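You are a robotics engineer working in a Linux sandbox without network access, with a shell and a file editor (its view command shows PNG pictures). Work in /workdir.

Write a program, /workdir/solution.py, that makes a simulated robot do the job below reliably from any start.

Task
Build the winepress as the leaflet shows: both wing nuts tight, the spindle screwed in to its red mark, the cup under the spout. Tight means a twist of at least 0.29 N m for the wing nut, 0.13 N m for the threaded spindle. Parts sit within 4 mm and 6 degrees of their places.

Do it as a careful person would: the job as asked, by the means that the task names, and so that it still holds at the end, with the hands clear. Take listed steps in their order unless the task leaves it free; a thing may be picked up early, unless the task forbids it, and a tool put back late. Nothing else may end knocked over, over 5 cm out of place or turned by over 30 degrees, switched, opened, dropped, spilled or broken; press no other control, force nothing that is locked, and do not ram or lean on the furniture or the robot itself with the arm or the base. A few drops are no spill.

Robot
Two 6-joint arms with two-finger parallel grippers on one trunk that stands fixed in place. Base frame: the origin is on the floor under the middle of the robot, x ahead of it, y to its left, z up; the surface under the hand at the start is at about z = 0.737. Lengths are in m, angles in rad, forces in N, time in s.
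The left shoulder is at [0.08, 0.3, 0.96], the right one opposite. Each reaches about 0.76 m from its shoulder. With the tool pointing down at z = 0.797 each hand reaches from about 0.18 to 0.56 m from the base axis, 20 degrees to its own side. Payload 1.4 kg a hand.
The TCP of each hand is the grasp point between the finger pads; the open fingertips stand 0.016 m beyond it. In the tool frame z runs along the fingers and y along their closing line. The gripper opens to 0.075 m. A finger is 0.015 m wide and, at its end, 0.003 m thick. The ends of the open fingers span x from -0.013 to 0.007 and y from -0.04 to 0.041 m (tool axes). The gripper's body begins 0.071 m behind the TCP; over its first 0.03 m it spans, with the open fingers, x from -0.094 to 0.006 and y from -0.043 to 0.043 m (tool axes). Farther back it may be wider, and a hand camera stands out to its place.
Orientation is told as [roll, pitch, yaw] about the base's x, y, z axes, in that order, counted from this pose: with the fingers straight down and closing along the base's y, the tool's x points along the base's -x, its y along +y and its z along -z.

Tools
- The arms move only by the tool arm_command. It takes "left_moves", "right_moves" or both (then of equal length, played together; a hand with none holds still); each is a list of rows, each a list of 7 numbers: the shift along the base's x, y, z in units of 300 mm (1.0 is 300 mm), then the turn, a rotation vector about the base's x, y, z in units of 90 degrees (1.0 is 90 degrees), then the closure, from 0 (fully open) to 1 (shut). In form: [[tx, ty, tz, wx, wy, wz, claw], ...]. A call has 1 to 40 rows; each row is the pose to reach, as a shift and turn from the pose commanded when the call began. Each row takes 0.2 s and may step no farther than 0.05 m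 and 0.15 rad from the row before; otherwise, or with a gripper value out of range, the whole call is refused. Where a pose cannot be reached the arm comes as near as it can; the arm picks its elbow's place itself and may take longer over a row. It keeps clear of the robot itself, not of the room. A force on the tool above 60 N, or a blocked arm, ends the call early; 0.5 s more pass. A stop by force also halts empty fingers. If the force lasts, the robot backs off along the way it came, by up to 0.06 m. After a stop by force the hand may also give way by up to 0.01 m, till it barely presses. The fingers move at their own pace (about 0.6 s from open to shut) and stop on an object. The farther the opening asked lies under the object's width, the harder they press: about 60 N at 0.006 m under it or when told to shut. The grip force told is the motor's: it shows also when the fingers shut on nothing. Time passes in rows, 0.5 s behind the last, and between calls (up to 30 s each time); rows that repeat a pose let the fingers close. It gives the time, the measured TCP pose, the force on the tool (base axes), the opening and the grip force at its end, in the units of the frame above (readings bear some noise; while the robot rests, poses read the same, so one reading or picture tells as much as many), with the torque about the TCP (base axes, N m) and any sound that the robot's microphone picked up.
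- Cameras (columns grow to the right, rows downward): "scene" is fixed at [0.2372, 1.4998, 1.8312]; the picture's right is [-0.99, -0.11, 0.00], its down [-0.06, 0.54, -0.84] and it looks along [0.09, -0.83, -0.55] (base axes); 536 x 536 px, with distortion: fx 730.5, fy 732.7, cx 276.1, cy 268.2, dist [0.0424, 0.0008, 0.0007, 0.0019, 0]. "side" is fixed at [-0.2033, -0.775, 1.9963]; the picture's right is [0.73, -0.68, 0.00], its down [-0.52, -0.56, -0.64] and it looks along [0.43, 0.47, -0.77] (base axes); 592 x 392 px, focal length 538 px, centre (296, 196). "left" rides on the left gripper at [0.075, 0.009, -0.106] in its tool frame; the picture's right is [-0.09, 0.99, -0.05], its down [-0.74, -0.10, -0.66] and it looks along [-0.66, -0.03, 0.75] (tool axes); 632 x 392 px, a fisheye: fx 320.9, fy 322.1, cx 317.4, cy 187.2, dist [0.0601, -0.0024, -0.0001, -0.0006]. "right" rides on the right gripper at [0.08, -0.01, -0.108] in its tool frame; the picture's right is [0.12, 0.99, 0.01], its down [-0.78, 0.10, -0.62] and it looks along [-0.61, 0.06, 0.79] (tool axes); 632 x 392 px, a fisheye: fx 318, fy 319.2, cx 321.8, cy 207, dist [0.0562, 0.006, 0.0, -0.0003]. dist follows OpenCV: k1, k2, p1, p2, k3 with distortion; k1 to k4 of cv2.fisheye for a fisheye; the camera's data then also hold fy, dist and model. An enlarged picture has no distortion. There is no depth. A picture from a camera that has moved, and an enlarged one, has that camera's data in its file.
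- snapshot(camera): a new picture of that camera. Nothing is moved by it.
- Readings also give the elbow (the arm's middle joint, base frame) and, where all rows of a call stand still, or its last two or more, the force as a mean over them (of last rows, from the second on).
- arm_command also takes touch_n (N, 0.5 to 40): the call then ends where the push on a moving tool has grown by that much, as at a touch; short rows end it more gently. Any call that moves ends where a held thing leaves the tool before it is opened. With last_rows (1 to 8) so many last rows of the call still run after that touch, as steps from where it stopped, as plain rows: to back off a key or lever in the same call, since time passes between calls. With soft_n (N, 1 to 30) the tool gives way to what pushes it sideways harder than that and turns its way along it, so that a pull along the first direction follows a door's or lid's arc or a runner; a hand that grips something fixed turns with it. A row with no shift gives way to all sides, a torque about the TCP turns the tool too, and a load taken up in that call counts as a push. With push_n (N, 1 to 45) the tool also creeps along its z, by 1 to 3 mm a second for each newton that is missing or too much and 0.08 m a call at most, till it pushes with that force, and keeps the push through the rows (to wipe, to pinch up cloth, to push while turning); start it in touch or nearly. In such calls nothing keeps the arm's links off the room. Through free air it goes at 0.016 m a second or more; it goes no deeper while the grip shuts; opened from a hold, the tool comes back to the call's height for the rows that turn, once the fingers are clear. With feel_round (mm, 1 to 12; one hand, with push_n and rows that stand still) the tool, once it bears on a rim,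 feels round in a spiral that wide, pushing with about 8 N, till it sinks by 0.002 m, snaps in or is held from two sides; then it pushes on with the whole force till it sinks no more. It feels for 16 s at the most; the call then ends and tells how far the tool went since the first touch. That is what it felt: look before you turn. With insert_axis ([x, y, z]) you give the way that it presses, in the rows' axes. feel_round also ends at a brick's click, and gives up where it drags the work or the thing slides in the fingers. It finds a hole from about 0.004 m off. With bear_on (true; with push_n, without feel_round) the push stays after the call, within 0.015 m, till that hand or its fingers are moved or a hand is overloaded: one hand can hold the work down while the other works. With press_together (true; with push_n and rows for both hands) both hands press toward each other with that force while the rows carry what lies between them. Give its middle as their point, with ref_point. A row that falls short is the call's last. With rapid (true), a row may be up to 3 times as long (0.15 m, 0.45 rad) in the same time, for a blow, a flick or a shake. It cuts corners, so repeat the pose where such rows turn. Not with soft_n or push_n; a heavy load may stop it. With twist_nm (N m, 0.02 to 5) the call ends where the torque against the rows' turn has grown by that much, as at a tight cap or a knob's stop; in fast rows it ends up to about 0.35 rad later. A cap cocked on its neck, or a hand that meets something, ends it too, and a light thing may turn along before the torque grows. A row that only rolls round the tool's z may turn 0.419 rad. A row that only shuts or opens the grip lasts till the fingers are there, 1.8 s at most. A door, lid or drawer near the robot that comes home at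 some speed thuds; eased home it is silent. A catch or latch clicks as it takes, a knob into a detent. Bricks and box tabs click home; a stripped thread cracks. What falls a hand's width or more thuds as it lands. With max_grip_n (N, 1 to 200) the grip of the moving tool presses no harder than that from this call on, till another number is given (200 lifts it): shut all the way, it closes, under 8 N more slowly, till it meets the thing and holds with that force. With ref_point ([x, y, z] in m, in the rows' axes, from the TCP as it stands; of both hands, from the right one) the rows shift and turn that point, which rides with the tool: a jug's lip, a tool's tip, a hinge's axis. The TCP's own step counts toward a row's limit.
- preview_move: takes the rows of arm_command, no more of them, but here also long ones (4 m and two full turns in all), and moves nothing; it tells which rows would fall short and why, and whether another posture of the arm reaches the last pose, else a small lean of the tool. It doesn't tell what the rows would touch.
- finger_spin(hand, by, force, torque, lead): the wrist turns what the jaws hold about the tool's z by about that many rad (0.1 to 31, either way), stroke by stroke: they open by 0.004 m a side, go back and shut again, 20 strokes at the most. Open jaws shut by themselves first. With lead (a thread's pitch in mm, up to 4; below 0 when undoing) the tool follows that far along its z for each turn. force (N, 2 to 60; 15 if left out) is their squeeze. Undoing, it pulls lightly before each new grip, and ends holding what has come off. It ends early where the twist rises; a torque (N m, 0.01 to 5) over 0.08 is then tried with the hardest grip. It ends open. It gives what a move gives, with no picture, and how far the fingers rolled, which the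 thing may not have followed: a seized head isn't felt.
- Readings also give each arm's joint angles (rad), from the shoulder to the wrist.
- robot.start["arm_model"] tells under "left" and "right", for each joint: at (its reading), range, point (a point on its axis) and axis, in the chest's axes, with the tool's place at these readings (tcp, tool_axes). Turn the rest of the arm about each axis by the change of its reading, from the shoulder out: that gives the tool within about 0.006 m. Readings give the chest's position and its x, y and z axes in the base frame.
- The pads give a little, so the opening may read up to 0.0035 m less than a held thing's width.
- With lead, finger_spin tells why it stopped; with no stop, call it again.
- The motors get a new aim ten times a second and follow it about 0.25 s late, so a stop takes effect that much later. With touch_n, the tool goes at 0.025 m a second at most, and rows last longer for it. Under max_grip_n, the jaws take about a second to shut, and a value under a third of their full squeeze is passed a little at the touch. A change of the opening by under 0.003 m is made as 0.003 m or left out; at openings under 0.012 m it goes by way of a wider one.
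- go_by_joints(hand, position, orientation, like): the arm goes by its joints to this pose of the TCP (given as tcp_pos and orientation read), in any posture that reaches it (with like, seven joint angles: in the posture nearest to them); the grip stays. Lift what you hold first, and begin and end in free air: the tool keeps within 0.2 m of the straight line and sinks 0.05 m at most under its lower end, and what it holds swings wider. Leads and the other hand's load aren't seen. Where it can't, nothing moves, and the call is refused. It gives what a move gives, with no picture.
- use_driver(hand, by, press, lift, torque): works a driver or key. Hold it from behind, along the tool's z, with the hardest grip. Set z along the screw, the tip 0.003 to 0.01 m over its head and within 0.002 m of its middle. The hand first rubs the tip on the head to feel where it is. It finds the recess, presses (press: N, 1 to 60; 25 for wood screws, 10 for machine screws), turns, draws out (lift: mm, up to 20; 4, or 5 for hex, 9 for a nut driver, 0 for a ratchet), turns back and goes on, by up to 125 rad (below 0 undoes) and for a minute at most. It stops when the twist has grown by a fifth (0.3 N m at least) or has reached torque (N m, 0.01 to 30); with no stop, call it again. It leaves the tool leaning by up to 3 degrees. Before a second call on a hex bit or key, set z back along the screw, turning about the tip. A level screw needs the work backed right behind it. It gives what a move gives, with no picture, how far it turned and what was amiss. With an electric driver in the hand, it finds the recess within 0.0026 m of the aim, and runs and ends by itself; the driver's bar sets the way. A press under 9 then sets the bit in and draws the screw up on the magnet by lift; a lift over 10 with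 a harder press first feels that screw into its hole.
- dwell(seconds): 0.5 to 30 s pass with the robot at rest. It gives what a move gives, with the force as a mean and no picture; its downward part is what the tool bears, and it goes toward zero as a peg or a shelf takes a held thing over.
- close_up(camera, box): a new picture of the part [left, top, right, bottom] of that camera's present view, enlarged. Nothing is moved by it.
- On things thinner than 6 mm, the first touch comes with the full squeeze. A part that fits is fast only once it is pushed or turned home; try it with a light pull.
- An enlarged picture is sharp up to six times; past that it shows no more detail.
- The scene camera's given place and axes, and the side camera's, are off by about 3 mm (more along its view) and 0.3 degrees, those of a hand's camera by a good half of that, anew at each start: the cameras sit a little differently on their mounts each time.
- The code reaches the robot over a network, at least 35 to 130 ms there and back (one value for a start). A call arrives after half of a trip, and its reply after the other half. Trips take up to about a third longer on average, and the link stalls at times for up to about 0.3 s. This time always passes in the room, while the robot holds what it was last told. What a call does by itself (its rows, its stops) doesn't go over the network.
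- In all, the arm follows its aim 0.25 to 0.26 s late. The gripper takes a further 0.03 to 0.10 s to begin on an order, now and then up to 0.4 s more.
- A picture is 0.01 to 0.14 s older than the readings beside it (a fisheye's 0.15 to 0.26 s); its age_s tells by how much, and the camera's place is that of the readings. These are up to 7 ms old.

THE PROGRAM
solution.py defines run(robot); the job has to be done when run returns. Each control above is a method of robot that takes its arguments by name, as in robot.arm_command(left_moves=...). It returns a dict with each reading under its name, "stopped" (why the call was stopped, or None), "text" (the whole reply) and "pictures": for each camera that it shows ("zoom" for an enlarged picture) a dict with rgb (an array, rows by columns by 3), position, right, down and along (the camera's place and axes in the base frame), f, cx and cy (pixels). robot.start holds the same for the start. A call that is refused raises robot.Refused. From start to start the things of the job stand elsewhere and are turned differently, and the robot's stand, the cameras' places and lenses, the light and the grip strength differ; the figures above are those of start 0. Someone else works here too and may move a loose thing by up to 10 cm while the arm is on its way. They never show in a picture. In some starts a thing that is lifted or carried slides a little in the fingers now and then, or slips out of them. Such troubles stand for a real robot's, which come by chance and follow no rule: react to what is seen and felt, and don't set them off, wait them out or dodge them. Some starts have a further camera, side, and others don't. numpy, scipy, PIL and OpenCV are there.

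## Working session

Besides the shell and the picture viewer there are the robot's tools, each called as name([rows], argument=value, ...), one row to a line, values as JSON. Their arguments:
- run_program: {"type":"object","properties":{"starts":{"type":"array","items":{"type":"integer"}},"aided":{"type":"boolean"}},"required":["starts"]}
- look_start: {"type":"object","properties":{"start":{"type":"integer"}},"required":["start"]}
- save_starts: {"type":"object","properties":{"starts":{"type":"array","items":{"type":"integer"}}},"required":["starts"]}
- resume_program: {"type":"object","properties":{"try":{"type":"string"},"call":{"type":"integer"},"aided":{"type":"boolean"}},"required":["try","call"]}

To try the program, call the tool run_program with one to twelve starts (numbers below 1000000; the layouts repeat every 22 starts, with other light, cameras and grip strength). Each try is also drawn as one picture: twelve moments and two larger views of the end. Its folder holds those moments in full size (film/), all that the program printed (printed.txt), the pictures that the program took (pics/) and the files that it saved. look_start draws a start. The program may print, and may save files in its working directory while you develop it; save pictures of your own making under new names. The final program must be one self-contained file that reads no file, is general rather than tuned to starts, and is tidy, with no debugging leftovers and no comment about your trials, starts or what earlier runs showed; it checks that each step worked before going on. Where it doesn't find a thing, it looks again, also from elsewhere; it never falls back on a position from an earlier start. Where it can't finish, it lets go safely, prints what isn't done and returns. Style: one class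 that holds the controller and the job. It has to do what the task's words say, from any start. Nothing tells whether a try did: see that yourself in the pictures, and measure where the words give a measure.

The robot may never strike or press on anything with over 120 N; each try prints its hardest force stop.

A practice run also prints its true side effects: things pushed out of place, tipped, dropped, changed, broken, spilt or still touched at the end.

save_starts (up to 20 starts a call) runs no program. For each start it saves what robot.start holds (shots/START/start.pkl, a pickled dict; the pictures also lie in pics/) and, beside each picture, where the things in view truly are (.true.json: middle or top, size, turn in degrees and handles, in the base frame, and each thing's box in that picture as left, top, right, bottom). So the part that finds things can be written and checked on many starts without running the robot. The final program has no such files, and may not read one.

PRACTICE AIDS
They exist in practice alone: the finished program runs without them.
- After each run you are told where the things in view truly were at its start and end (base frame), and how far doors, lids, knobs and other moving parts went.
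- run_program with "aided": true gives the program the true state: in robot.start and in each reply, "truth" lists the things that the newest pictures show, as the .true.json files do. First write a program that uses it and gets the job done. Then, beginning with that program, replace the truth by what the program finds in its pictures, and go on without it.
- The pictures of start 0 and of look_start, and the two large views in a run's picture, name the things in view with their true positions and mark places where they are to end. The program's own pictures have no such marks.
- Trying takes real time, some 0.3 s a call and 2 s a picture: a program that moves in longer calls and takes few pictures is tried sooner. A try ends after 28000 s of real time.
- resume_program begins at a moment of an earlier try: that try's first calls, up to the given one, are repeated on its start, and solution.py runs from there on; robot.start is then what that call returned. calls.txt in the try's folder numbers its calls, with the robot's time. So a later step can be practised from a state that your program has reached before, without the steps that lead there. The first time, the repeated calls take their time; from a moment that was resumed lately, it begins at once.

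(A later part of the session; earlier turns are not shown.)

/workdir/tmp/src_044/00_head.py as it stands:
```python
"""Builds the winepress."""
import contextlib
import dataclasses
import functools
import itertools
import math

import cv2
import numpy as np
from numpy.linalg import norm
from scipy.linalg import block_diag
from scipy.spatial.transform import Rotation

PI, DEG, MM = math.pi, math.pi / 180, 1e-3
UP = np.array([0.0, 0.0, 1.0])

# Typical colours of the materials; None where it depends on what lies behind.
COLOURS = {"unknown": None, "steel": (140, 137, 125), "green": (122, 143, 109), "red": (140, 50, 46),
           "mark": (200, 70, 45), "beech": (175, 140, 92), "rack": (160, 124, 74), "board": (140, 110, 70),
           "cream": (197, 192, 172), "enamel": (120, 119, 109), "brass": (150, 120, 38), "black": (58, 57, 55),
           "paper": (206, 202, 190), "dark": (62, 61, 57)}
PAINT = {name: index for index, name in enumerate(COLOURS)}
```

```bash
cd /workdir && cat src/00_head.py src/40_arm.py src/45_grips.py
```

```text
"""Builds the winepress."""
import collections
import contextlib
import dataclasses
import functools
import itertools
import math

import cv2
import numpy as np
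from numpy.linalg import norm
from scipy.linalg import block_diag
from scipy.spatial.transform import Rotation

PI, DEG, MM = math.pi, math.pi / 180, 1e-3
UP = np.array([0.0, 0.0, 1.0])

# Typical colours of the materials; None where it depends on what lies behind.
COLOURS = {"unknown": None, "steel": (140, 137, 125), "green": (122, 143, 109), "red": (140, 50, 46),
           "mark": (200, 70, 45), "beech": (175, 140, 92), "rack": (160, 124, 74), "board": (140, 110, 70),
           "cream": (197, 192, 172), "enamel": (120, 119, 109), "brass": (150, 120, 38), "black": (58, 57, 55),
           "paper": (206, 202, 190), "dark": (62, 61, 57)}
PAINT = {name: index for index, name in enumerate(COLOURS)}
# ---------------------------------------------------------------- one arm

TOOL_DOWN = np.diag([-1.0, 1.0, -1.0])
FULL_OPENING = 0.075


def tool_pose(at, azimuth, tilt):
    """A tool pose with a level closing line; the fingers lean from straight down toward the azimuth."""
    return pose(at, rot(azimuth * UP) @ rot([0, -tilt, 0]) @ TOOL_DOWN)


def claw_for(opening):
    return float(np.clip(1 - opening / FULL_OPENING, 0, 1))


def camera_pose(picture):
    axes = np.c_[picture["right"], picture["down"], picture["along"]]
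    return pose(picture["position"], Rotation.from_matrix(axes).as_matrix())


class Arm:
    """Kinematics of an arm, and a running estimate of how its true hand differs from the readings.

    Joint angles are (swing, shoulder, elbow, wrist pitch, wrist yaw, roll) as read, signed alike for both arms.
    The errors are the joints' backlash (6), their offsets (6), their sag (3), a shift of the whole arm (3) and
    the shift and turn of the camera on its bracket (6)."""

    LEAD, UPPER, FORE, CRANK, WRIST = 0.02, 0.264, 0.2523, 0.2402, 0.074
    TOOL = np.array([0.044, 0.0, 0.1662])
    HOME = np.array([0.0, 0.47, 1.615, 1.057, 0.0, 0.0])  # here the offsets leave the TCP's place true
    PLAY = np.array([0.0022, 0.0022, 0.0015, 0.004, 0.006, 0.006])
    FRICTION = np.array([0.001, 0.004, 0.0015, 0.011, 0.007, 0.009])  # how far each joint trails its command
    DROOPS = np.array([[-20, -35, -20, -50, -25, -30], [20, 20, 55, 25, 25, 30]]) / 1000  # how far each may rest off it

    def __init__(self, name, start):
        self.name, self.side = name, 1 if name == "left" else -1
        model = start["arm_model"][name]
        self.base = np.array(start["chest position"]) + [*model["point"][0][:2], model["point"][1][2]]
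        self.limits = np.delete(np.array(model["range"]), 2, 0) - np.array([0, 0, 0, 0, PI / 2, 0])[:, None]
        self.limits[0], self.limits[2, 0], self.limits[4] = (-1.9, 1.9), self.CRANK + 0.12, (-1.35, 1.35)
        self.home = self.forward(self.HOME)
        self.home_motion = self.home[:3, :3] @ self.motions(self.HOME)[:3]
        self.errors = np.r_[np.zeros(12), 0.0015, 0.004, 0.015, np.zeros(9)]
        self.doubt = np.diag(np.r_[self.PLAY, 0.007, 0.004, 0.018, 0.06, 0.025, 0.045, 0.003, 0.004, 0.01,
                                   0.001, 0.001, 0.002, [0.001] * 3, [0.003] * 3] ** 2)
        self.hand = Body("hand", gripper_shape(75))
        self.held = self.grip = self.lay = None  # the part in the hand, how it is held and how it lay before
        self.joints = self.inverse(self.reading(start))
        self.lead, self.claw = np.zeros(6), 0.0
        self.anchor()
        self.mount = inv(self.reading(start)) @ camera_pose(start["pictures"][name])
        self.camera = View(start["pictures"][name], self.hand, self.mount)
        self.update(start)

    def reading(self, reply):
        axes = Rotation.from_euler("xyz", reply[self.name + "_orientation"]).as_matrix() @ TOOL_DOWN
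        return pose(reply[self.name + "_tcp_pos"], axes)

    def links(self, joints):
        """Shoulder, elbow, pitch joint and wrist centre; the wrist's axes; the tool's pose."""
        swing, shoulder, elbow, pitch, yaw, roll = joints
        out = np.array([math.cos(swing), math.sin(swing), 0])
        points = [self.base + self.LEAD * out]
        for length, angle in ((self.UPPER, shoulder), (self.FORE, shoulder + elbow - self.CRANK),
                              (self.WRIST, shoulder + elbow + pitch)):
            points.append(points[-1] + length * (math.sin(angle) * out + math.cos(angle) * UP))
        wrist = rot(swing * UP) @ rot([0, shoulder + elbow + pitch, 0])
        axes = wrist @ rot([yaw, 0, 0]) @ rot(roll * UP)
        return points, wrist, pose(points[-1] + axes @ self.TOOL, axes)

    def forward(self, joints):
        """The tool's pose as it is read."""
        return self.links(joints)[2]

    def inverse(self, tool):
        """Joint angles for a tool pose as it is read, whatever the limits; if it is too far, the elbow bends back."""
        centre = tool[:3, 3] - tool[:3, :3] @ self.TOOL - self.base
        swing = heading(centre)
        axes = rot(-swing * UP) @ tool[:3, :3]
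        lean = math.atan2(axes[0, 2], axes[2, 2]) % (2 * PI)
        out = norm(centre[:2]) - self.LEAD - self.WRIST * math.sin(lean)
        high = centre[2] - self.WRIST * math.cos(lean)
        cosine = (out ** 2 + high ** 2 - self.UPPER ** 2 - self.FORE ** 2) / (2 * self.UPPER * self.FORE)
        bend = math.acos(max(-1.0, cosine)) if cosine < 1 else 1 - cosine
        shoulder = math.atan2(out, high) - math.atan2(self.FORE * math.sin(bend), self.UPPER + self.FORE * math.cos(bend))
        return np.array([swing, shoulder, bend + self.CRANK, lean - shoulder - bend - self.CRANK,
                         -math.asin(max(-1.0, min(1.0, axes[1, 2]))), math.atan2(axes[1, 0], axes[1, 1])])

    def slack(self, joints):
        """How far the joints are from their limits; negative if the pose is out of reach."""
        both = np.array([joints, joints + self.errors[6:12]])
        bend = both[:, 2].min() - self.CRANK
        return min((both - self.limits[:, 0]).min(), (self.limits[:, 1] - both).min(), 0.7 * (bend * abs(bend) - 0.04))

    def levers(self, joints):
        """How much of its greatest load shoulder, elbow and wrist pitch each bear."""
        angles = np.cumsum(joints[1:4]) - [0, self.CRANK, 0]
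        lengths = [self.UPPER, self.FORE, self.WRIST + 0.04 * math.cos(joints[4])]
        return np.cumsum((lengths * np.sin(angles))[::-1])[::-1] / [0.4, 0.3, 0.11]

    def joint_errors(self, joints):
        return self.errors[:6] + self.errors[6:12] + np.r_[0, self.errors[12:15] * self.levers(joints), 0, 0]

    def place(self, joints):
        """Where the hand truly is at these joint angles."""
        return shifted(self.forward(joints + self.joint_errors(joints)), self.shift) @ self.bracket

    def solve(self, true_pose):
        """The joint angles at which the hand truly is at this pose."""
        joints = self.inverse(shifted(true_pose @ inv(self.bracket), -self.shift))
        return joints - self.joint_errors(joints - self.errors[6:12])

    def commands(self, route):
        """The poses to command, a row each, so that the soft and sticky joints follow a route of joint angles."""
        poses = [self.command]
        for joints in route:
            self.lead, self.aim = np.clip(self.lead + 5 * (joints - self.aim), -self.FRICTION, self.FRICTION), joints
            poses += line(poses[-1], self.forward(np.clip(joints + self.lead - self.droop, *self.limits.T)), 0.048)
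        return poses[1:]

    def anchor(self):
        """Works out anew, from where the arm stands and its usual droop, which pose is commanded."""
        self.aim, self.droop = self.joints, np.array([0, -0.005, 0.018, -0.018, 0, 0])
        self.command = self.forward(self.aim + self.lead - self.droop)

    def trim(self, share):
        """Puts a share of the way that the joints are off their aim down to their droop."""
        miss = np.clip(share * (self.joints - self.aim), *(self.DROOPS - self.droop))
        self.droop, self.aim = self.droop + miss, self.aim + miss

    @property
    def grips(self):
        """Whether something keeps the jaws from closing as far as they are told."""
        return self.opening > (1 - self.claw) * FULL_OPENING + 0.003

    @property
    def lag(self):
        """From where the hand is to where it is meant to be."""
        return (self.forward(self.aim) - self.read)[:3, 3]

    def motions(self, joints):
        """How each joint shifts and turns the hand, in the hand's axes."""
        points, wrist, tool = self.links(joints)
        axes = np.array([UP, wrist[:, 1], wrist[:, 1], wrist[:, 1], wrist[:, 0], tool[:3, 2]])
        arms = tool[:3, 3] - np.array([self.base, *points, points[3]])
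        return np.r_[tool[:3, :3].T @ np.cross(axes, arms).T, tool[:3, :3].T @ axes.T]

    def influence(self, joints):
        """How each of the errors shifts and turns the hand, in the hand's axes."""
        truly = joints + self.joint_errors(joints)
        motions, shifts = self.motions(truly), np.r_[self.forward(truly)[:3, :3].T, np.zeros((3, 3))]
        return np.c_[motions, motions - shifts @ self.home_motion, motions[:, 1:4] * self.levers(joints), shifts, np.eye(6)]

    def hand_doubt(self):
        influence = self.influence(self.joints)
        return influence @ self.doubt @ influence.T

    def believe(self, errors, doubt):
        self.errors, self.doubt = errors, (doubt + doubt.T) / 2
        self.shift = errors[15:18] + (self.home - self.forward(self.HOME + errors[6:12]))[:3, 3]
        self.bracket = nudged(np.eye(4), errors[18:])
        self.hand.local = self.place(self.joints)

    def loosen(self, kept):
        """Forgets all but a part of what is known about the backlash."""
        keep = np.r_[np.ones(6) * kept, np.ones(18)]
        fresh = np.diag((1 - keep ** 2) * np.r_[self.PLAY, np.zeros(18)] ** 2)
        self.believe(self.errors * keep, self.doubt * np.outer(keep, keep) + fresh)

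    def distrust(self, shift):
        """Allows that the whole arm may be off by about this much more."""
        self.doubt = self.doubt + np.diag(np.r_[np.zeros(15), [shift ** 2] * 3, np.zeros(6)])

    def update(self, reply):
        """Takes in the readings of a reply."""
        self.opening, self.squeeze, self.force, self.torque = [
            np.array(reply[self.name + key])[()] for key in ("_width", "_grasp_force", "_wrist_force", "_ft_torque")]
        self.hand.shape = gripper_shape(max(0, round(self.opening / MM)))
        self.stand_at(self.reading(reply))

    def stand_at(self, read):
        before, self.read, self.joints = self.joints, read, self.inverse(read)
        self.loosen(0.97 * np.exp(-np.abs(self.joints - before) / 0.25))

    def learn(self, seen_pose, noise=0.0, left=0.0):
        """Takes in the hand's pose as seen: either a measurement and its noise, or an estimate and the doubt left."""
        doubt = self.hand_doubt() + noise
        gain = self.doubt @ self.influence(self.joints).T @ np.linalg.inv(doubt)
        self.believe(self.errors + gain @ offset(self.place(self.joints), seen_pose),
                     self.doubt - gain @ (doubt - left) @ gain.T)

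    def stance(self, point, azimuth, dip, far):
        """The hand's pose in which the camera sees a point, clear of the fingers, in this direction and at this distance."""
        squint = math.atan2(-self.mount[0, 2], self.mount[2, 2]) - 20 * DEG
        turned = tool_pose((0, 0, 0), azimuth, PI / 2 - dip - squint)
        eye = point - far * tool_pose((0, 0, 0), azimuth, PI / 2 - dip)[:3, 2]
        return shifted(turned, eye - carry(turned, self.mount[:3, 3]))

    def paced(self, corners):
        """Joint angles along straight lines through the corners, a row apart, starting and ending gently."""
        fine = np.vstack([np.linspace(first, last, 7) for first, last in zip(corners, corners[1:])])
        tools = [self.forward(joints) for joints in fine]
        steps = np.array([offset(first, last) for first, last in zip(tools, tools[1:])])
        rows = np.r_[0, np.cumsum(np.maximum(norm(steps[:, :3], axis=1) / 0.036, norm(steps[:, 3:], axis=1) / 0.125))]
        marks = np.r_[0, np.cumsum([0.5] + [1] * int(rows[-1]) + [0.5])]
        return list(np.array([np.interp(marks / marks[-1] * rows[-1], rows, column) for column in fine.T]).T)

    def balls(self, joints, opening, load=None):
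        """Balls (x, y, z, radius) that fill the arm, the gripper, its camera and its load."""
        (shoulder, elbow, pitch, centre), wrist, tool = self.links(joints + self.joint_errors(joints))
        stalk = np.linspace([-0.012, 0, -0.12], self.mount[:3, 3] - 0.011 * self.mount[:3, 2], 9)
        hand = np.r_[gripper_balls(round(opening / MM)), np.c_[stalk, [0.007] * 8 + [0.017]]]
        if load is not None:
            hand = np.r_[hand, np.c_[load, np.zeros(len(load))]]
        links = np.r_[np.linspace(elbow, pitch, 6), [0.25 * shoulder + 0.75 * elbow],
                      [centre - 0.06 * wrist[:, 0], (pitch + centre) / 2 - 0.04 * wrist[:, 0]]]
        middles = np.r_[carry(tool @ self.bracket, hand[:, :3]), links] + self.shift
        return np.c_[middles, np.r_[hand[:, 3], [0.055, 0.055] + [0.042] * 7]]

    def apart(self, balls, joints=None):
        """How near each set of balls comes to this arm."""
        own = self.balls(self.joints if joints is None else joints, self.opening)
        return np.min([norm(balls[..., :3] - ball[:3], axis=-1) - balls[..., 3] - ball[3]
                       for ball in np.r_[own[:2], own[own[:, 3] > 0.01]]], (0, -1))
# ---------------------------------------------------------------- ways to hold the parts (millimetres and degrees)

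@dataclasses.dataclass(eq=False)
class Grip:
    """A point of a part that lies between the pads, and the direction of the fingers."""
    at: tuple
    azimuth: float
    tilt: float
    width: float
    depth: float = 8  # of the point, from the fingers' ends
    spare: float = 8  # room on each side while the jaws are open
    cost: float = 0
    sink: float = 0  # so much deeper the fingers go where there is room
    above: float = 0  # so far above its seat the part is let go
    rough: np.ndarray = None  # for a grip in which the part may turn: the level frame in which the direction counts

    def tool(self, scale):
        """The hand's pose in the part's frame."""
        frame = pose(np.array(self.at) * scale, self.rough)
        return frame @ tool_pose((0, 0, 0), self.azimuth * DEG, self.tilt * DEG) @ pose((self.depth - 16) * MM * UP)

    def opening(self, scale, spare=None):
        return min(self.width * scale + 2 * (spare or self.spare) * MM, FULL_OPENING)


def wall_grips(radius, width, angles, lowest, tilts):
    """Grips across a round wall; the fingers reach down to the lowest height."""
    return [Grip((radius * math.cos(angle * DEG), radius * math.sin(angle * DEG),
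                  lowest + 8 * math.cos(tilt * DEG) + 6 * abs(math.sin(tilt * DEG))), angle + way, tilt, width, above=1.5)
            for angle in angles for way in (90, -90) for tilt in tilts]


TILTS = (-30, -15, 0, 15, 25, 32, 38, 43, 48, 53, 58, 64, 70, 76)
GRIPS = {
    "foot ring": wall_grips(57.4, 22.3, range(36, 145, 18), 3.5, TILTS),
    "top ring": wall_grips(57.4, 22.1, [0], 3.5, TILTS),
    "stave": [Grip((0, 0, 65), azimuth, tilt, width, 11, 6, cost) for tilt in TILTS
              for azimuth, width, cost in ((0, 10, 0.0), (90, 26, 0.1))]
             + [Grip((-7, 0, 66), 0, tilt, 10, 7, 6, 0.4) for tilt in TILTS[6:]]
             + [Grip((0, 0, 73), 90, tilt, 26, 6, 6, 1.2, above=8) for tilt in TILTS[4:]]
             + [Grip((0, 0, 65), 90, tilt, 26, 0, 6, 0.7, sink=7) for tilt in range(54, 100, 8)],
    "plate": [Grip((0, 0, 49), 0, tilt, 25.8, above=1.5) for tilt in TILTS]
             + [Grip((0, 0, 52), 0, tilt, 25.8, 6, cost=0.06 * above, above=above) for tilt in TILTS[5:11] for above in (6, 14)],
    "beam": [Grip((0, 0, 15.5 + 5 * math.cos(tilt * DEG) + 6 * abs(math.sin(tilt * DEG))), azimuth, tilt, 26.6, 5)
             for azimuth in range(0, 180, 15) for tilt in TILTS],
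    "wing nut": [Grip((0, 0, 16.4), 90, tilt, 41.6, 0, sink=7) for tilt in (-25, 0, 25, *range(40, 150, 8))],
    "spindle": [Grip((0, 0, 45), 90, tilt, 11.7, 3, sink=7) for tilt in range(54, 140, 8)],
    "cup": [Grip((0, 0, 26), 0, tilt, 50.5, 12, above=1.5) for tilt in TILTS]
           + [Grip((0, y, 37), 0, tilt, 3, 3, cost=0.6, above=1.5) for y in (23.8, -23.8) for tilt in TILTS[5:12]],
}

# For moving a part about the table: a point of it, its width there, and the azimuths in which the fingers meet it squarely.
ROUGH = {"wing nut": [((0, 0, 14.5), 41.6, (90, 270)), ((14, 0, 12), 26, (0, 180)), ((-14, 0, 12), 26, (0, 180))],
         "spindle": [((0, 0, 62), 24, (90, 270)), ((20, 0, HANDLE_Z), 20, (0, 180)), ((-20, 0, HANDLE_Z), 20, (0, 180))],
         "stave": [((0, 0, 37.5), 40, (70, 110, 250, 290))]}


def rough_grips(part):
    """Grips from all sides on a part as it lies now."""
    level = (inv(part.pose) @ turn(z=heading(np.cross(UP, part.pose[:3, 2]) + 0.3 * part.pose[:3, 0])))[:3, :3]
    return [Grip(at, azimuth + skew, tilt, width, 0, cost=0.4 + abs(skew) / 20, sink=8, rough=level)
            for at, width, azimuths in ROUGH.get(part.name, []) for azimuth in azimuths
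            for skew in (0, -22, 22) for tilt in (0, 18, 32, 40, 46)]


# In how many turns about its axis a part is alike.
TURNS = {"top ring": 24, "plate": 24, "cup": 24}
LOOSE_FITS = ("foot ring", "top ring", "plate", "cup")  # these are not centred by their seats
FIRST_TURN = 70 * DEG  # by this much a thread has taken


@dataclasses.dataclass
class Thread:
    """How a part is screwed home: its pitch (mm), the twists (N m) that it needs and that it gets, and the holds on it.

    A hold is a height on the part and its width there; the holds take turns every quarter of the way round."""
    pitch: float
    needed: float
    twist: float
    holds: list
    tilts: tuple  # of the fingers, at which they clear the rest of the part


THREADS = {"wing nut": Thread(1.25, 0.29, 0.46, [(11.5, 16), (16, 41.6)], (70, 78, 62, 54)),
           "spindle": Thread(3.0, 0.13, 0.24, [(40, 11.7)], (86, 92, 82))}
```

```bash
cd /workdir && cat src/50_motion.py src/70_handling.py | cut -c1-220
```

```text
# ---------------------------------------------------------------- the controller and the job

class Failed(Exception):
    """A step did not come out as it should."""


class Undone(Failed):
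    """What an earlier step did holds no longer."""


@dataclasses.dataclass
class Move:
    """An arm takes a part, standing at a start pose, by a grip; the end is its next pose, or its turn at its seat."""
    strain: float = math.inf
    arm: Arm = None
    grip: Grip = None
    part: Body = None
    start: np.ndarray = None
    end: np.ndarray = None
    then: "Move" = None  # the other arm's move, if it takes the part over in the air

    def __lt__(self, other):
        return self.strain < other.strain


class Builder:
    """Finds the parts, moves the arms and builds the press."""

    REST = np.array([0.0, 0.0, 1.76, 1.38, 0.0, 0.0])  # high above the table, the camera looking down on it

    def __init__(self, robot):
        self.robot = robot
        self.arms = [Arm(name, robot.start) for name in ("left", "right")]
        self.press = Body("press", SHAPES["press"], pose((0.55, 0, 0.737)))
        self.table = Body("table", SHAPES["table"], parent=self.press)
        self.trunk = Body("trunk", SHAPES["trunk"], pose(robot.start["chest position"]))
        self.things, self.scale = [self.press], MM
        self.bounds = np.array([[-0.3, -0.9], [0.5, 0.9]])  # of the table top, in the press's x and y
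        self.surveys = 0
        self.misses = []  # names and places of parts that were not there at a closer look
        self.mishaps = collections.Counter()  # how often each arm has had a setback with each grip
        self.tight = []  # the parts that are screwed home
        self.random = np.random.default_rng(0)

    # ------------------------------------------------------------ moving

    def other(self, arm):
        return self.arms[arm is self.arms[0]]

    def play(self, arm, route):
        """Takes the arm through joint angles, a row each."""
        poses, stopped = arm.commands(route), ""
        while poses and not stopped:
            turns = [rotvec(command @ inv(arm.command)) for command in poses[:40]]
            count = next((k + 1 for k, vector in enumerate(turns) if norm(vector) > 2.7), len(turns))
            rows = [[*(command - arm.command)[:3, 3] / 0.3, *vector / (PI / 2), arm.claw]
                    for command, vector in zip(poses[:count], turns)]
            reply = self.robot.arm_command(**{arm.name + "_moves": np.array(rows).tolist()})
            for each in self.arms:
                each.update(reply)
            arm.command, poses = poses[count - 1], poses[count:]
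            stopped = reply["text"] if reply["stopped"] or "out of reach" in reply["text"] else ""
        if stopped and reply["stopped"]:  # both arms are now commanded to where they are
            for each in self.arms:
                each.command, each.aim = each.read, each.joints
        elif norm(arm.lag) < 0.006 and norm(arm.aim - arm.joints) < 0.12:
            stopped = ""
        elif stopped:
            arm.anchor()
        if arm.held and ("left the tool" in stopped or arm.grip.width > 5 and not arm.grips):
            lost, arm.held = arm.held, None
            lost.attach(None)  # it may be stuck here, or back where it lay
            self.things.append(Body(lost.name, lost.shape, arm.lay, scale=lost.scale))
            raise Failed(f"the {lost.name} slipped out of the fingers")
        if stopped and "left the tool" not in stopped:  # fingers that slide off a fixed part do no harm
            raise Failed(f"the {arm.name} arm was stopped on its way")

    def slide(self, arm, goal, step=0.012):
        """Moves the hand straight to a pose, by about the given step a row."""
        self.play(arm, map(arm.solve, line(arm.place(arm.aim), goal, step) + [goal]))

    def settle(self, arm, goal, within=1.0 * MM, tries=4):
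        """Brings the hand, or what it holds, to a pose in free air as exactly as the joints allow."""
        point, lever = (np.eye(4), 0.02) if arm.held is None else (arm.held.local, 0.5 * arm.held.radius)
        droop = arm.droop
        for _ in range(tries):
            error = offset(arm.hand.pose @ point, goal @ point)
            if math.hypot(norm(error[:3]), lever * norm(error[3:])) < within:
                break
            arm.trim(0.85 if norm(arm.lag) > 0.003 else 0.5)
            self.slide(arm, goal, 0.002 + 0.15 * norm(error[:3]))
            if norm(arm.force) > 22 and norm(arm.lag) > 0.003:
                arm.droop = droop
                raise Failed(f"the {arm.name} hand meets something")

    def open(self, arm, opening):
        arm.claw = claw_for(opening)
        self.play(arm, [arm.aim] * 2)

    # ------------------------------------------------------------ finding ways

    def gaps(self, balls, ignore=()):
        """How far each ball or point is from the things, the table, the trunk and the walls at the table's far and right ends."""
        points, radii = balls[..., :3].reshape(-1, 3), balls[..., 3:].sum(-1).ravel()
        over = carry(inv(self.press.pose), points)[:, :2]
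        gaps = np.minimum(over[:, 1] - self.bounds[0, 1], (self.bounds[1] + [0, 0.1] - over).min(1)) + 0.02
        for body in self.things + [self.table, self.trunk]:
            if body not in ignore:
                gaps = np.minimum(gaps, body.distance(points, radii + 0.03))
        return (gaps - radii).reshape(balls.shape[:-1])

    def clearance(self, arm, route):
        """For each set of joint angles: how near arm, hand and load come to anything else."""
        load = None if arm.held is None else arm.held.skin(arm.held.local)
        balls = np.array([arm.balls(joints, arm.opening, load) for joints in route])
        return np.minimum(self.gaps(balls, [arm.held]).min(1), self.other(arm).apart(balls) - 0.04).clip(None, 0.03)

    def strain(self, arm, tools, opening, ignore=()):
        """How awkward a series of hand poses is: infinite if one is out of reach or too near to something."""
        route, slack = [], 1.0
        for tool in tools:
            route.append(arm.solve(tool))
            slack = min(slack, arm.slack(route[-1]))
            if slack < 0.04:
                return math.inf
        balls = np.array([arm.balls(joints, opening) for joints in route])
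        wanted = np.clip(0.15 * norm(balls[0, :, :3] - tools[0][:3, 3], axis=1), 0.004, 0.02)
        room = min(1.0, (self.gaps(balls, ignore) / wanted).min())
        return 0.1 / slack + 0.3 / room + 0.2 * (route[0][0] ** 2 + route[0][4] ** 2) if room > 0.25 else math.inf

    def escape(self, arm, joints):
        """Joint angles that lead in short steps from these into free air."""
        route, ways = [joints], unit(np.array([way for way in np.ndindex(3, 3, 3) if way != (1, 1, 1)]) - 1.0)
        room, count = self.clearance(arm, route)[0], 1
        ways = np.r_[ways, [-arm.forward(joints)[:3, 2]]]
        while room < 0.027 and count < 6 and len(route) < 20:
            tool = arm.forward(route[-1])
            lines = [[arm.inverse(shifted(tool, 0.014 * (k + 1) * way)) for k in range(count)] for way in ways]
            rooms = self.clearance(arm, np.vstack(lines)).reshape(-1, count)
            free = (rooms.min(1) > min(room, 0.006) - 0.001) & [arm.slack(steps[-1]) > 0 for steps in lines]
            gains = (rooms[:, -1] - room + 0.002 * ways[:, 2]) * free
            if gains.max() > 0.0003:
                route, room, count = route + lines[gains.argmax()], rooms[gains.argmax(), -1], 1
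            else:
                count += 2
        return route

    def route(self, arm, goal):
        """Joint angles, a row apart, that lead clear of everything to the goal's: as far as free air goes, and the rest."""
        out, back = self.escape(arm, arm.joints), self.escape(arm, goal)[::-1]
        ends = np.array([out[-1], back[0]])
        room = self.clearance(arm, ends) - 0.003
        above = np.c_[ends[:, 0], np.tile(self.REST[1:4], (2, 1)), ends[:, 4:]]
        for attempt in range(150):
            wild = min(1.0, attempt / 25)
            vias = ends + (above - ends) * self.random.uniform(0, wild, (2, 1))
            vias[:, 1] -= self.random.uniform(0, 0.8 * wild, 2)
            vias += self.random.normal(0, 0.003 * attempt, (2, 6))
            route = arm.paced([ends[0], *np.clip(vias, *arm.limits.T), ends[1]])
            places = np.array([arm.forward(joints)[:3, 3] for joints in route])
            needed = np.min([room[end] + 0.15 * norm(places - places[end], axis=1) for end in (0, -1)], 0)
            if np.all(self.clearance(arm, route) >= np.minimum(needed, 0.025 - 0.00008 * attempt)):
                return out[1:] + route[1:], back[1:]
        raise Failed(f"no free way for the {arm.name} arm")

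    def travel(self, arm, goal):
        """Takes the arm through free air to a pose, or to a set of joint angles; the other arm makes way if need be."""
        joints, other, load = goal if goal.ndim == 1 else arm.solve(goal), self.other(arm), arm.held
        if arm.slack(joints) < -0.1:
            raise Failed(f"a pose is out of the {arm.name} arm's reach")
        for attempt in range(3):
            if goal.ndim > 1 and not other.held and (attempt or other.apart(arm.balls(joints, arm.opening)) < 0.07):
                self.rest(other, 0.7)
            try:
                for leg in filter(None, self.route(arm, np.clip(joints, *arm.limits.T))):
                    self.play(arm, leg + leg[-1:] * 3)
                    self.note("   leg", arm.lag / MM)
                    arm.trim(0.5)
                return
            except Failed as trouble:
                self.note("travel:", trouble)
                if attempt == 2 or arm.held is not load:
                    raise

    def set_jaws(self, arm, opening):
        """Takes the empty hand into free air and gives it an opening there."""
        self.play(arm, self.escape(arm, arm.joints)[1:])
        self.open(arm, opening)

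    def rest(self, arm, swing=0.3):
        """Lifts the arm out of the way, swung outward by the given angle."""
        joints = self.REST + [arm.side * swing, 0, 0, 0, 0, 0]
        if norm(joints - arm.joints) > 0.1:
            self.travel(arm, joints)
    # ------------------------------------------------------------ choosing how to hold a part

    def ways_to_hold(self, part, path, seated=False, among=None):
        """For each arm and grip that can take the part through the poses of a path: the least strain, and the part's turn."""
        found, saved = {}, (part.parent, part.local)
        threaded = seated and part.name in THREADS
        for angle in np.linspace(0, 2 * PI, 24 if threaded else TURNS.get(part.name, 2), endpoint=False):
            frames = [frame @ turn(z=angle) for frame in path]
            part.parent, part.local = None, frames[-1]
            for arm, grip in itertools.product(self.arms, GRIPS[part.name]) if among is None else among:
                stages = frames[:-1] + [shifted(frames[-1], seated * grip.above * MM * UP)]
                stages += [frames[-1] @ turn(z=-FIRST_TURN)] * threaded
                tools = [stage @ grip.tool(self.scale) for stage in stages]
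                strain = self.strain(arm, tools, grip.opening(self.scale, 3 if seated else 4.5), [part] * seated)
                strain += grip.cost + 0.4 * self.mishaps[arm, grip]
                if strain < found.get((arm, grip), [math.inf])[0]:
                    found[arm, grip] = strain, turn(z=angle)
        part.parent, part.local = saved
        return found

    def ways_to_lift(self, part, frame, among=None):
        return self.ways_to_hold(part, [shifted(frame, 0.025 * UP), frame], among=among)

    def ways_to_seat(self, part, path):
        return self.ways_to_hold(part, [shifted(path[0].pose, 0.01 * UP), path[-1].pose], True)

    def plan(self, parts, ends):
        """The easiest move that takes one of the parts to its seat in one of the ways that serve there."""
        return min([Move(strain + ends[way][0], *way, part, part.pose @ spin, ends[way][1]) for part in parts
                    for way, (strain, spin) in self.ways_to_lift(part, part.pose, ends).items()], default=Move())

    def free_spots(self, part, like, lean=0.0):
        """Random poses in which the part could be laid on the table: as is usual or as in the given one, but for a lean."""
        flats = list(rests(part.name, self.scale, True))
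        if part.name != "stave":
            flats = [flats[0], min(flats, key=lambda rest: abs(rest[2, 2] - like[2, 2]))]
        points = np.c_[self.random.uniform(self.bounds[0] + 0.035, [0.1, self.bounds[1, 1]], (1500, 2)), np.zeros(1500)]
        for point in carry(self.press.pose, points):
            first, second = [turn(z=angle) for angle in self.random.uniform(0, 2 * PI, 2)]
            frame = pose(point) @ first @ turn(x=lean) @ second @ self.random.choice(flats)
            skin = part.skin(frame)
            if (abs(point[1]) < 0.5 and carry(inv(self.press.pose), skin)[:, 0].min() > self.bounds[0, 0]
                    and self.gaps(skin, [part, self.table]).min() > 0.018):
                yield shifted(frame, bool(lean) * (point[2] - skin[:, 2].min()) * UP)

    def some(self, ways):
        """A few of each arm's ways to hold a part, drawn by lot; the easier ones more often."""
        drawn = sorted(ways, key=lambda way: ways[way][0] ** 2 * self.random.random())
        return [way for arm in self.arms for way in [way for way in drawn if way[0] is arm][:5]]

    def stopover(self, part, starts, ends):
        """A move that lays the part down elsewhere; at best where it can be taken up in one of the ways of the ends."""
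        moves, serving = [], 0
        for spot in itertools.islice(self.free_spots(part, part.pose), 1200 // TURNS.get(part.name, 2)):
            onward = [strain + ends[way][0] for way, (strain, _) in self.ways_to_lift(part, spot, self.some(ends)).items()]
            for way, (strain, spin) in self.ways_to_lift(part, spot, self.some(starts) * bool(onward or not serving)).items():
                cost = strain + starts[way][0] + min(onward, default=20) + 2 * norm(spot[:3, 3] - part.at)
                moves.append(Move(cost, *way, part, part.pose @ starts[way][1], spot @ spin))
                serving += bool(onward)
            if serving > 40:
                break
        return min(moves, default=Move())

    def handover(self, part, starts, ends):
        """A move that holds the part up for the other arm to take it over in one of the ways of the ends."""
        moves = []
        for _ in range(800 // TURNS.get(part.name, 2)):
            spot = pose(self.random.uniform((0.35, -0.3, 0.9), (0.6, 0.3, 1.05))) @ turn(z=self.random.uniform(0, 2 * PI))
            if self.gaps(part.skin(spot), [part]).min() < 0.04:
                continue
            gives, takes = [self.ways_to_lift(part, spot, self.some(ways)) for ways in (starts, ends)]
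            for give, take in itertools.product(gives, takes):
                first, second = [way[0].solve(spot @ ways[way][1] @ way[1].tool(self.scale)) for way, ways in ((give, gives), (take, takes))]
                apart = give[0].apart(take[0].balls(second, 0.04), first) if give[0] is not take[0] else 0
                if apart > 0.035:
                    cost = starts[give][0] + gives[give][0] + takes[take][0] + ends[take][0] + 0.1 / apart
                    then = Move(cost, *take, part, spot @ takes[take][1], ends[take][1])
                    moves.append(Move(cost, *give, part, part.pose @ starts[give][1], spot @ gives[give][1], then))
        return min(moves, default=Move())

    def detour(self, part, ends):
        """The easiest move after which a part that cannot go straight to its seat can be held anew."""
        starts = self.ways_to_lift(part, part.pose, list(itertools.product(self.arms, GRIPS[part.name] + rough_grips(part))))
        move = Move()
        for enough in np.linspace(3.5, 9, 12):
            if starts and ends and move.strain > enough:
                move = min(move, self.stopover(part, starts, ends))
                if move.strain > 6 and "ring" in part.name:
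                    move = min(move, self.handover(part, starts, ends))
        return move

    # ------------------------------------------------------------ taking parts up and laying them down

    def in_hand(self, arm, loose=1.0):
        """Covariance of the held part's pose between the fingers."""
        pivot = np.clip(0.2 / arm.held.radius, 3, 10)
        return spread(np.array([2, 1.5, 2]) * loose, np.array([0.4, 1, 0.4]) * pivot * loose, inv(arm.held.local) @ pose(0.008 * UP))

    def sight(self, arm, part, doubt):
        """Finds a part, with what it stands in, within some millimetres of where it was last seen."""
        base, doubts = part.parent if part.parent in self.things else part, {part: spread(0.3, 0.8)}
        group, views, other = [base] + [thing for thing in self.things if thing.parent is base], [self.shoot(arm)], self.other(arm)
        if other.held:
            doubts[part] = self.in_hand(other, doubt / 5)
            views.append(self.shoot(other))
        elif base is not self.press:
            doubts[base] = level_spread(base, doubt, doubt / len(group) ** 0.5)
        marks = [thing for thing in self.things if thing in (self.press, *group) and thing not in doubts]
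        if self.look(views, doubts, marks, doubt * MM, 0.55) < 0.42:
            self.misses.append((part.name, part.middle))
            part.attach(other.hand if other.held else None)
            raise Failed(f"the {part.name} is not where it was")

    def pick(self, move):
        """Takes a part up and sees how it sits in the hand."""
        arm, grip, part = move.arm, move.grip, move.part
        part.local = part.local @ turn(z=heading((inv(part.pose) @ move.start)[:3, 0]))
        arm.grip, tool = grip, grip.tool(self.scale)
        back = unit(UP - (part.pose @ tool)[:3, 2])
        self.set_jaws(arm, grip.opening(self.scale))
        self.travel(arm, shifted(part.pose @ tool, 0.05 * back))
        self.sight(arm, part, 5)
        self.settle(arm, shifted(part.pose @ tool, 0.025 * back), 2 * MM, 1)
        self.sight(arm, part, 2.5)
        goal = part.pose @ tool
        lowered = carry(goal, arm.hand.shape.corners * MM) - np.arange(0.25, 12, 0.5)[:, None, None] * MM * UP
        spare = 0.5 * MM * np.cumprod(self.gaps(lowered, [part]).min(1) > 0).sum()
        if grip.sink:  # the fingers' lowest corners go down to what the part lies on, right under the point that is gripped
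            lean = np.clip(7 * goal[2, 0], -3.5, 3.5) * MM * unit(goal[:3, 0] * [1, 1, 0])
            goal = shifted(goal, lean - min(spare - 1.5 * MM, grip.sink * MM) * UP)
        self.settle(arm, goal, 1.2 * MM, 3)
        if norm(arm.lag) > 0.005:
            raise Failed(f"the fingers do not get around the {part.name}")
        if spare < grip.sink * MM:
            self.slide(arm, shifted(goal, -3 * MM * UP), 0.002)
        local = inv(arm.hand.pose) @ part.pose
        exact = grip.rough is None
        self.open(arm, exact * grip.width * self.scale - 0.01)
        self.note("closed", round(arm.opening / MM, 1), round(grip.width * self.scale / MM, 1), tw(offset(arm.hand.pose, part.pose @ tool)))
        if not (-4.5 * MM < arm.opening - grip.width * self.scale < 4.5 * MM if exact else arm.grips):
            raise Failed(f"the {part.name} is not properly between the fingers")
        part.parent, part.local, arm.held, arm.lay = arm.hand, local, part, move.start
        if self.other(arm).held:
            self.release(self.other(arm), 8)
            self.rest(self.other(arm))
        self.slide(arm, shifted(arm.hand.pose, 0.03 * UP), 0.007)
        if exact and self.look([self.shoot(arm)], {part: self.in_hand(arm)}, reach=0.008) < 0.3:
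            raise Failed(f"the {part.name} is not seen in the hand")
        self.note("in hand", tw(offset(np.eye(4), part.local @ tool)))

    def hand_for(self, arm, frame):
        """The hand's pose that puts the held part at the frame."""
        return frame @ inv(arm.held.local)

    def release(self, arm, spare=4):
        """Lets go of the held part and backs off."""
        if norm(arm.lag) > 0.002:  # the arm first stops pressing
            self.play(arm, [arm.joints])
        if arm.held.parent is arm.hand:
            arm.held.attach(None)
        opening, arm.held, arm.grip = arm.grip.opening(self.scale, spare), None, None
        self.open(arm, opening)
        self.slide(arm, shifted(arm.hand.pose, 0.025 * unit(UP - arm.hand.pose[:3, 2])), 0.008)

    def lay_down(self, arm, frame):
        """Lays the held part on the table."""
        part = arm.held
        self.travel(arm, self.hand_for(arm, shifted(frame, 0.025 * UP)))
        self.look([self.shoot(arm)], {part: self.in_hand(arm, 0.6)} if arm.grip.rough is None else {}, [self.press])
        self.settle(arm, self.hand_for(arm, shifted(frame, 0.008 * UP)), 1.5 * MM, 2)
        self.slide(arm, self.hand_for(arm, shifted(frame, -0.004 * UP)), 0.002)
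        self.release(arm, 8)
        part.local = shifted(frame, (part.at - frame[:3, 3]) * [1, 1, 0])

    def lay_aside(self, arm):
        """Lays the held part back where it lay, or else nearby.

        If its grip does not let it lie flat, it stays in the hand for another try; after that it is laid down edge first."""
        part, back = arm.held, [arm.lay] * int(arm.lay[2, 3] < self.table.at[2] + 0.015)
        for lean in (0, 9 * DEG, 16 * DEG, 22 * DEG)[:self.mishaps[arm, arm.grip]]:
            ways = ((spot, self.ways_to_lift(part, spot, [(arm, arm.grip)]))
                    for spot in itertools.chain(back, self.free_spots(part, arm.lay, lean)))
            moves = (Move(strain + 3 * norm(spot[:3, 3] - part.at), end=spot @ spin)
                     for spot, way in ways for strain, spin in way.values())
            move = min(itertools.islice(moves, 30), default=None)
            if move:
                self.lay_down(arm, move.end)
                break

    def draw_near(self, ring):
        """Hooks the fingertips into a ring that cannot be gripped where it lies, and draws it toward the robot."""
        moves = []
        for arm, tilt, roll, slant in itertools.product(self.arms, range(36, 61, 4), (-1, -0.5, 0, 0.5, 1), np.linspace(-0.8, 0.8, 9)):
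            azimuth = heading(ring.at - arm.base)
            way = -rot((azimuth + slant) * UP)[:, 0]
            tip = ring.point(ring.shape.high * UP) + 36 * self.scale * way + 0.003 * UP
            tool = tool_pose(tip, azimuth, tilt * DEG) @ pose(-0.016 * UP) @ turn(z=roll)
            skin = np.vstack([ring.skin(shifted(ring.pose, far * way)) for far in (0.025, 0.05)])
            room = self.gaps(skin, [ring, self.table]).min()
            strain = self.strain(arm, [shifted(tool, far * way - 0.008 * UP) for far in (0, 0.05)], 0, [ring])
            moves.append(Move(strain + 2 * abs(slant) + 0.03 * tilt - 150 * min(room, 0.015), arm, start=tool, end=shifted(tool, 0.055 * way)))
        move = min(moves)
        if move.strain == math.inf:
            raise Failed(f"the {ring.name} is out of reach")
        self.set_jaws(move.arm, 0)
        self.travel(move.arm, shifted(move.start @ pose(-0.02 * UP), 0.02 * UP))
        self.sight(move.arm, ring, 5)
        self.settle(move.arm, move.start, 2 * MM, 2)
        for tool, height in ((move.start, -0.011), (move.end, -0.011), (move.end, 0.02)):
            self.slide(move.arm, shifted(tool, height * UP), 0.005)
        ring.local = shifted(ring.local, 0.9 * (move.end - move.start)[:3, 3])

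    def loose(self, name):
        """The parts of that name that are next in line: strays on the press, then those in the rack, then other strays."""
        parts = [part for part in self.named(name) if part.parent is not self.press or name not in COUNTS]
        if not parts:
            raise Failed(f"no {name} is found")
        return ([part for part in parts if norm((part.middle - self.press.at)[:2]) < 0.11]
                or [part for part in parts if part.parent] or parts)

    def fetch(self, parts, path):
        """Takes up one of the parts in a way that serves for its path into the press, if need be by way of other places."""
        name, ends = parts[0].name, self.ways_to_seat(parts[0], path)
        for arm in self.arms:
            if arm.held and (arm, arm.grip) in ends:
                return Move(0, arm, arm.grip, arm.held, end=ends[arm, arm.grip][1])
        if name in ROUGH and not parts[0].parent:
            parts = [self.look_closer(self.plan(parts, ends).part or parts[0])]
        for stops in range(5):
            move, detour = self.plan(parts, ends), Move()
            if move.strain > 3.5 + 3 * stops:
                detour = next((each for each in (self.detour(part, ends) for part in parts) if each.arm), detour)
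            self.note("plan", name, *[f"{m.strain:.1f} {m.arm.name} {m.grip.azimuth} {m.grip.tilt} {m.grip.above};" if m.arm else "-;" for m in (move, detour)])
            if move < detour:
                self.pick(move)
                return move
            if detour.then:
                self.pick(detour)
                self.travel(detour.arm, self.hand_for(detour.arm, detour.end))
                self.look([self.shoot(detour.arm)], {detour.part: self.in_hand(detour.arm)}, [self.press])
                self.settle(detour.arm, self.hand_for(detour.arm, detour.end), 2 * MM, 2)
                self.pick(detour.then)
                return detour.then
            if detour.arm:
                self.pick(detour)
                self.lay_down(detour.arm, detour.end)
            elif ends and "ring" in name:
                self.draw_near(parts[0])
            else:
                break
            parts = [self.look_closer(detour.part or parts[0])]
        raise Failed(f"no way to take the {name} to its place")
```

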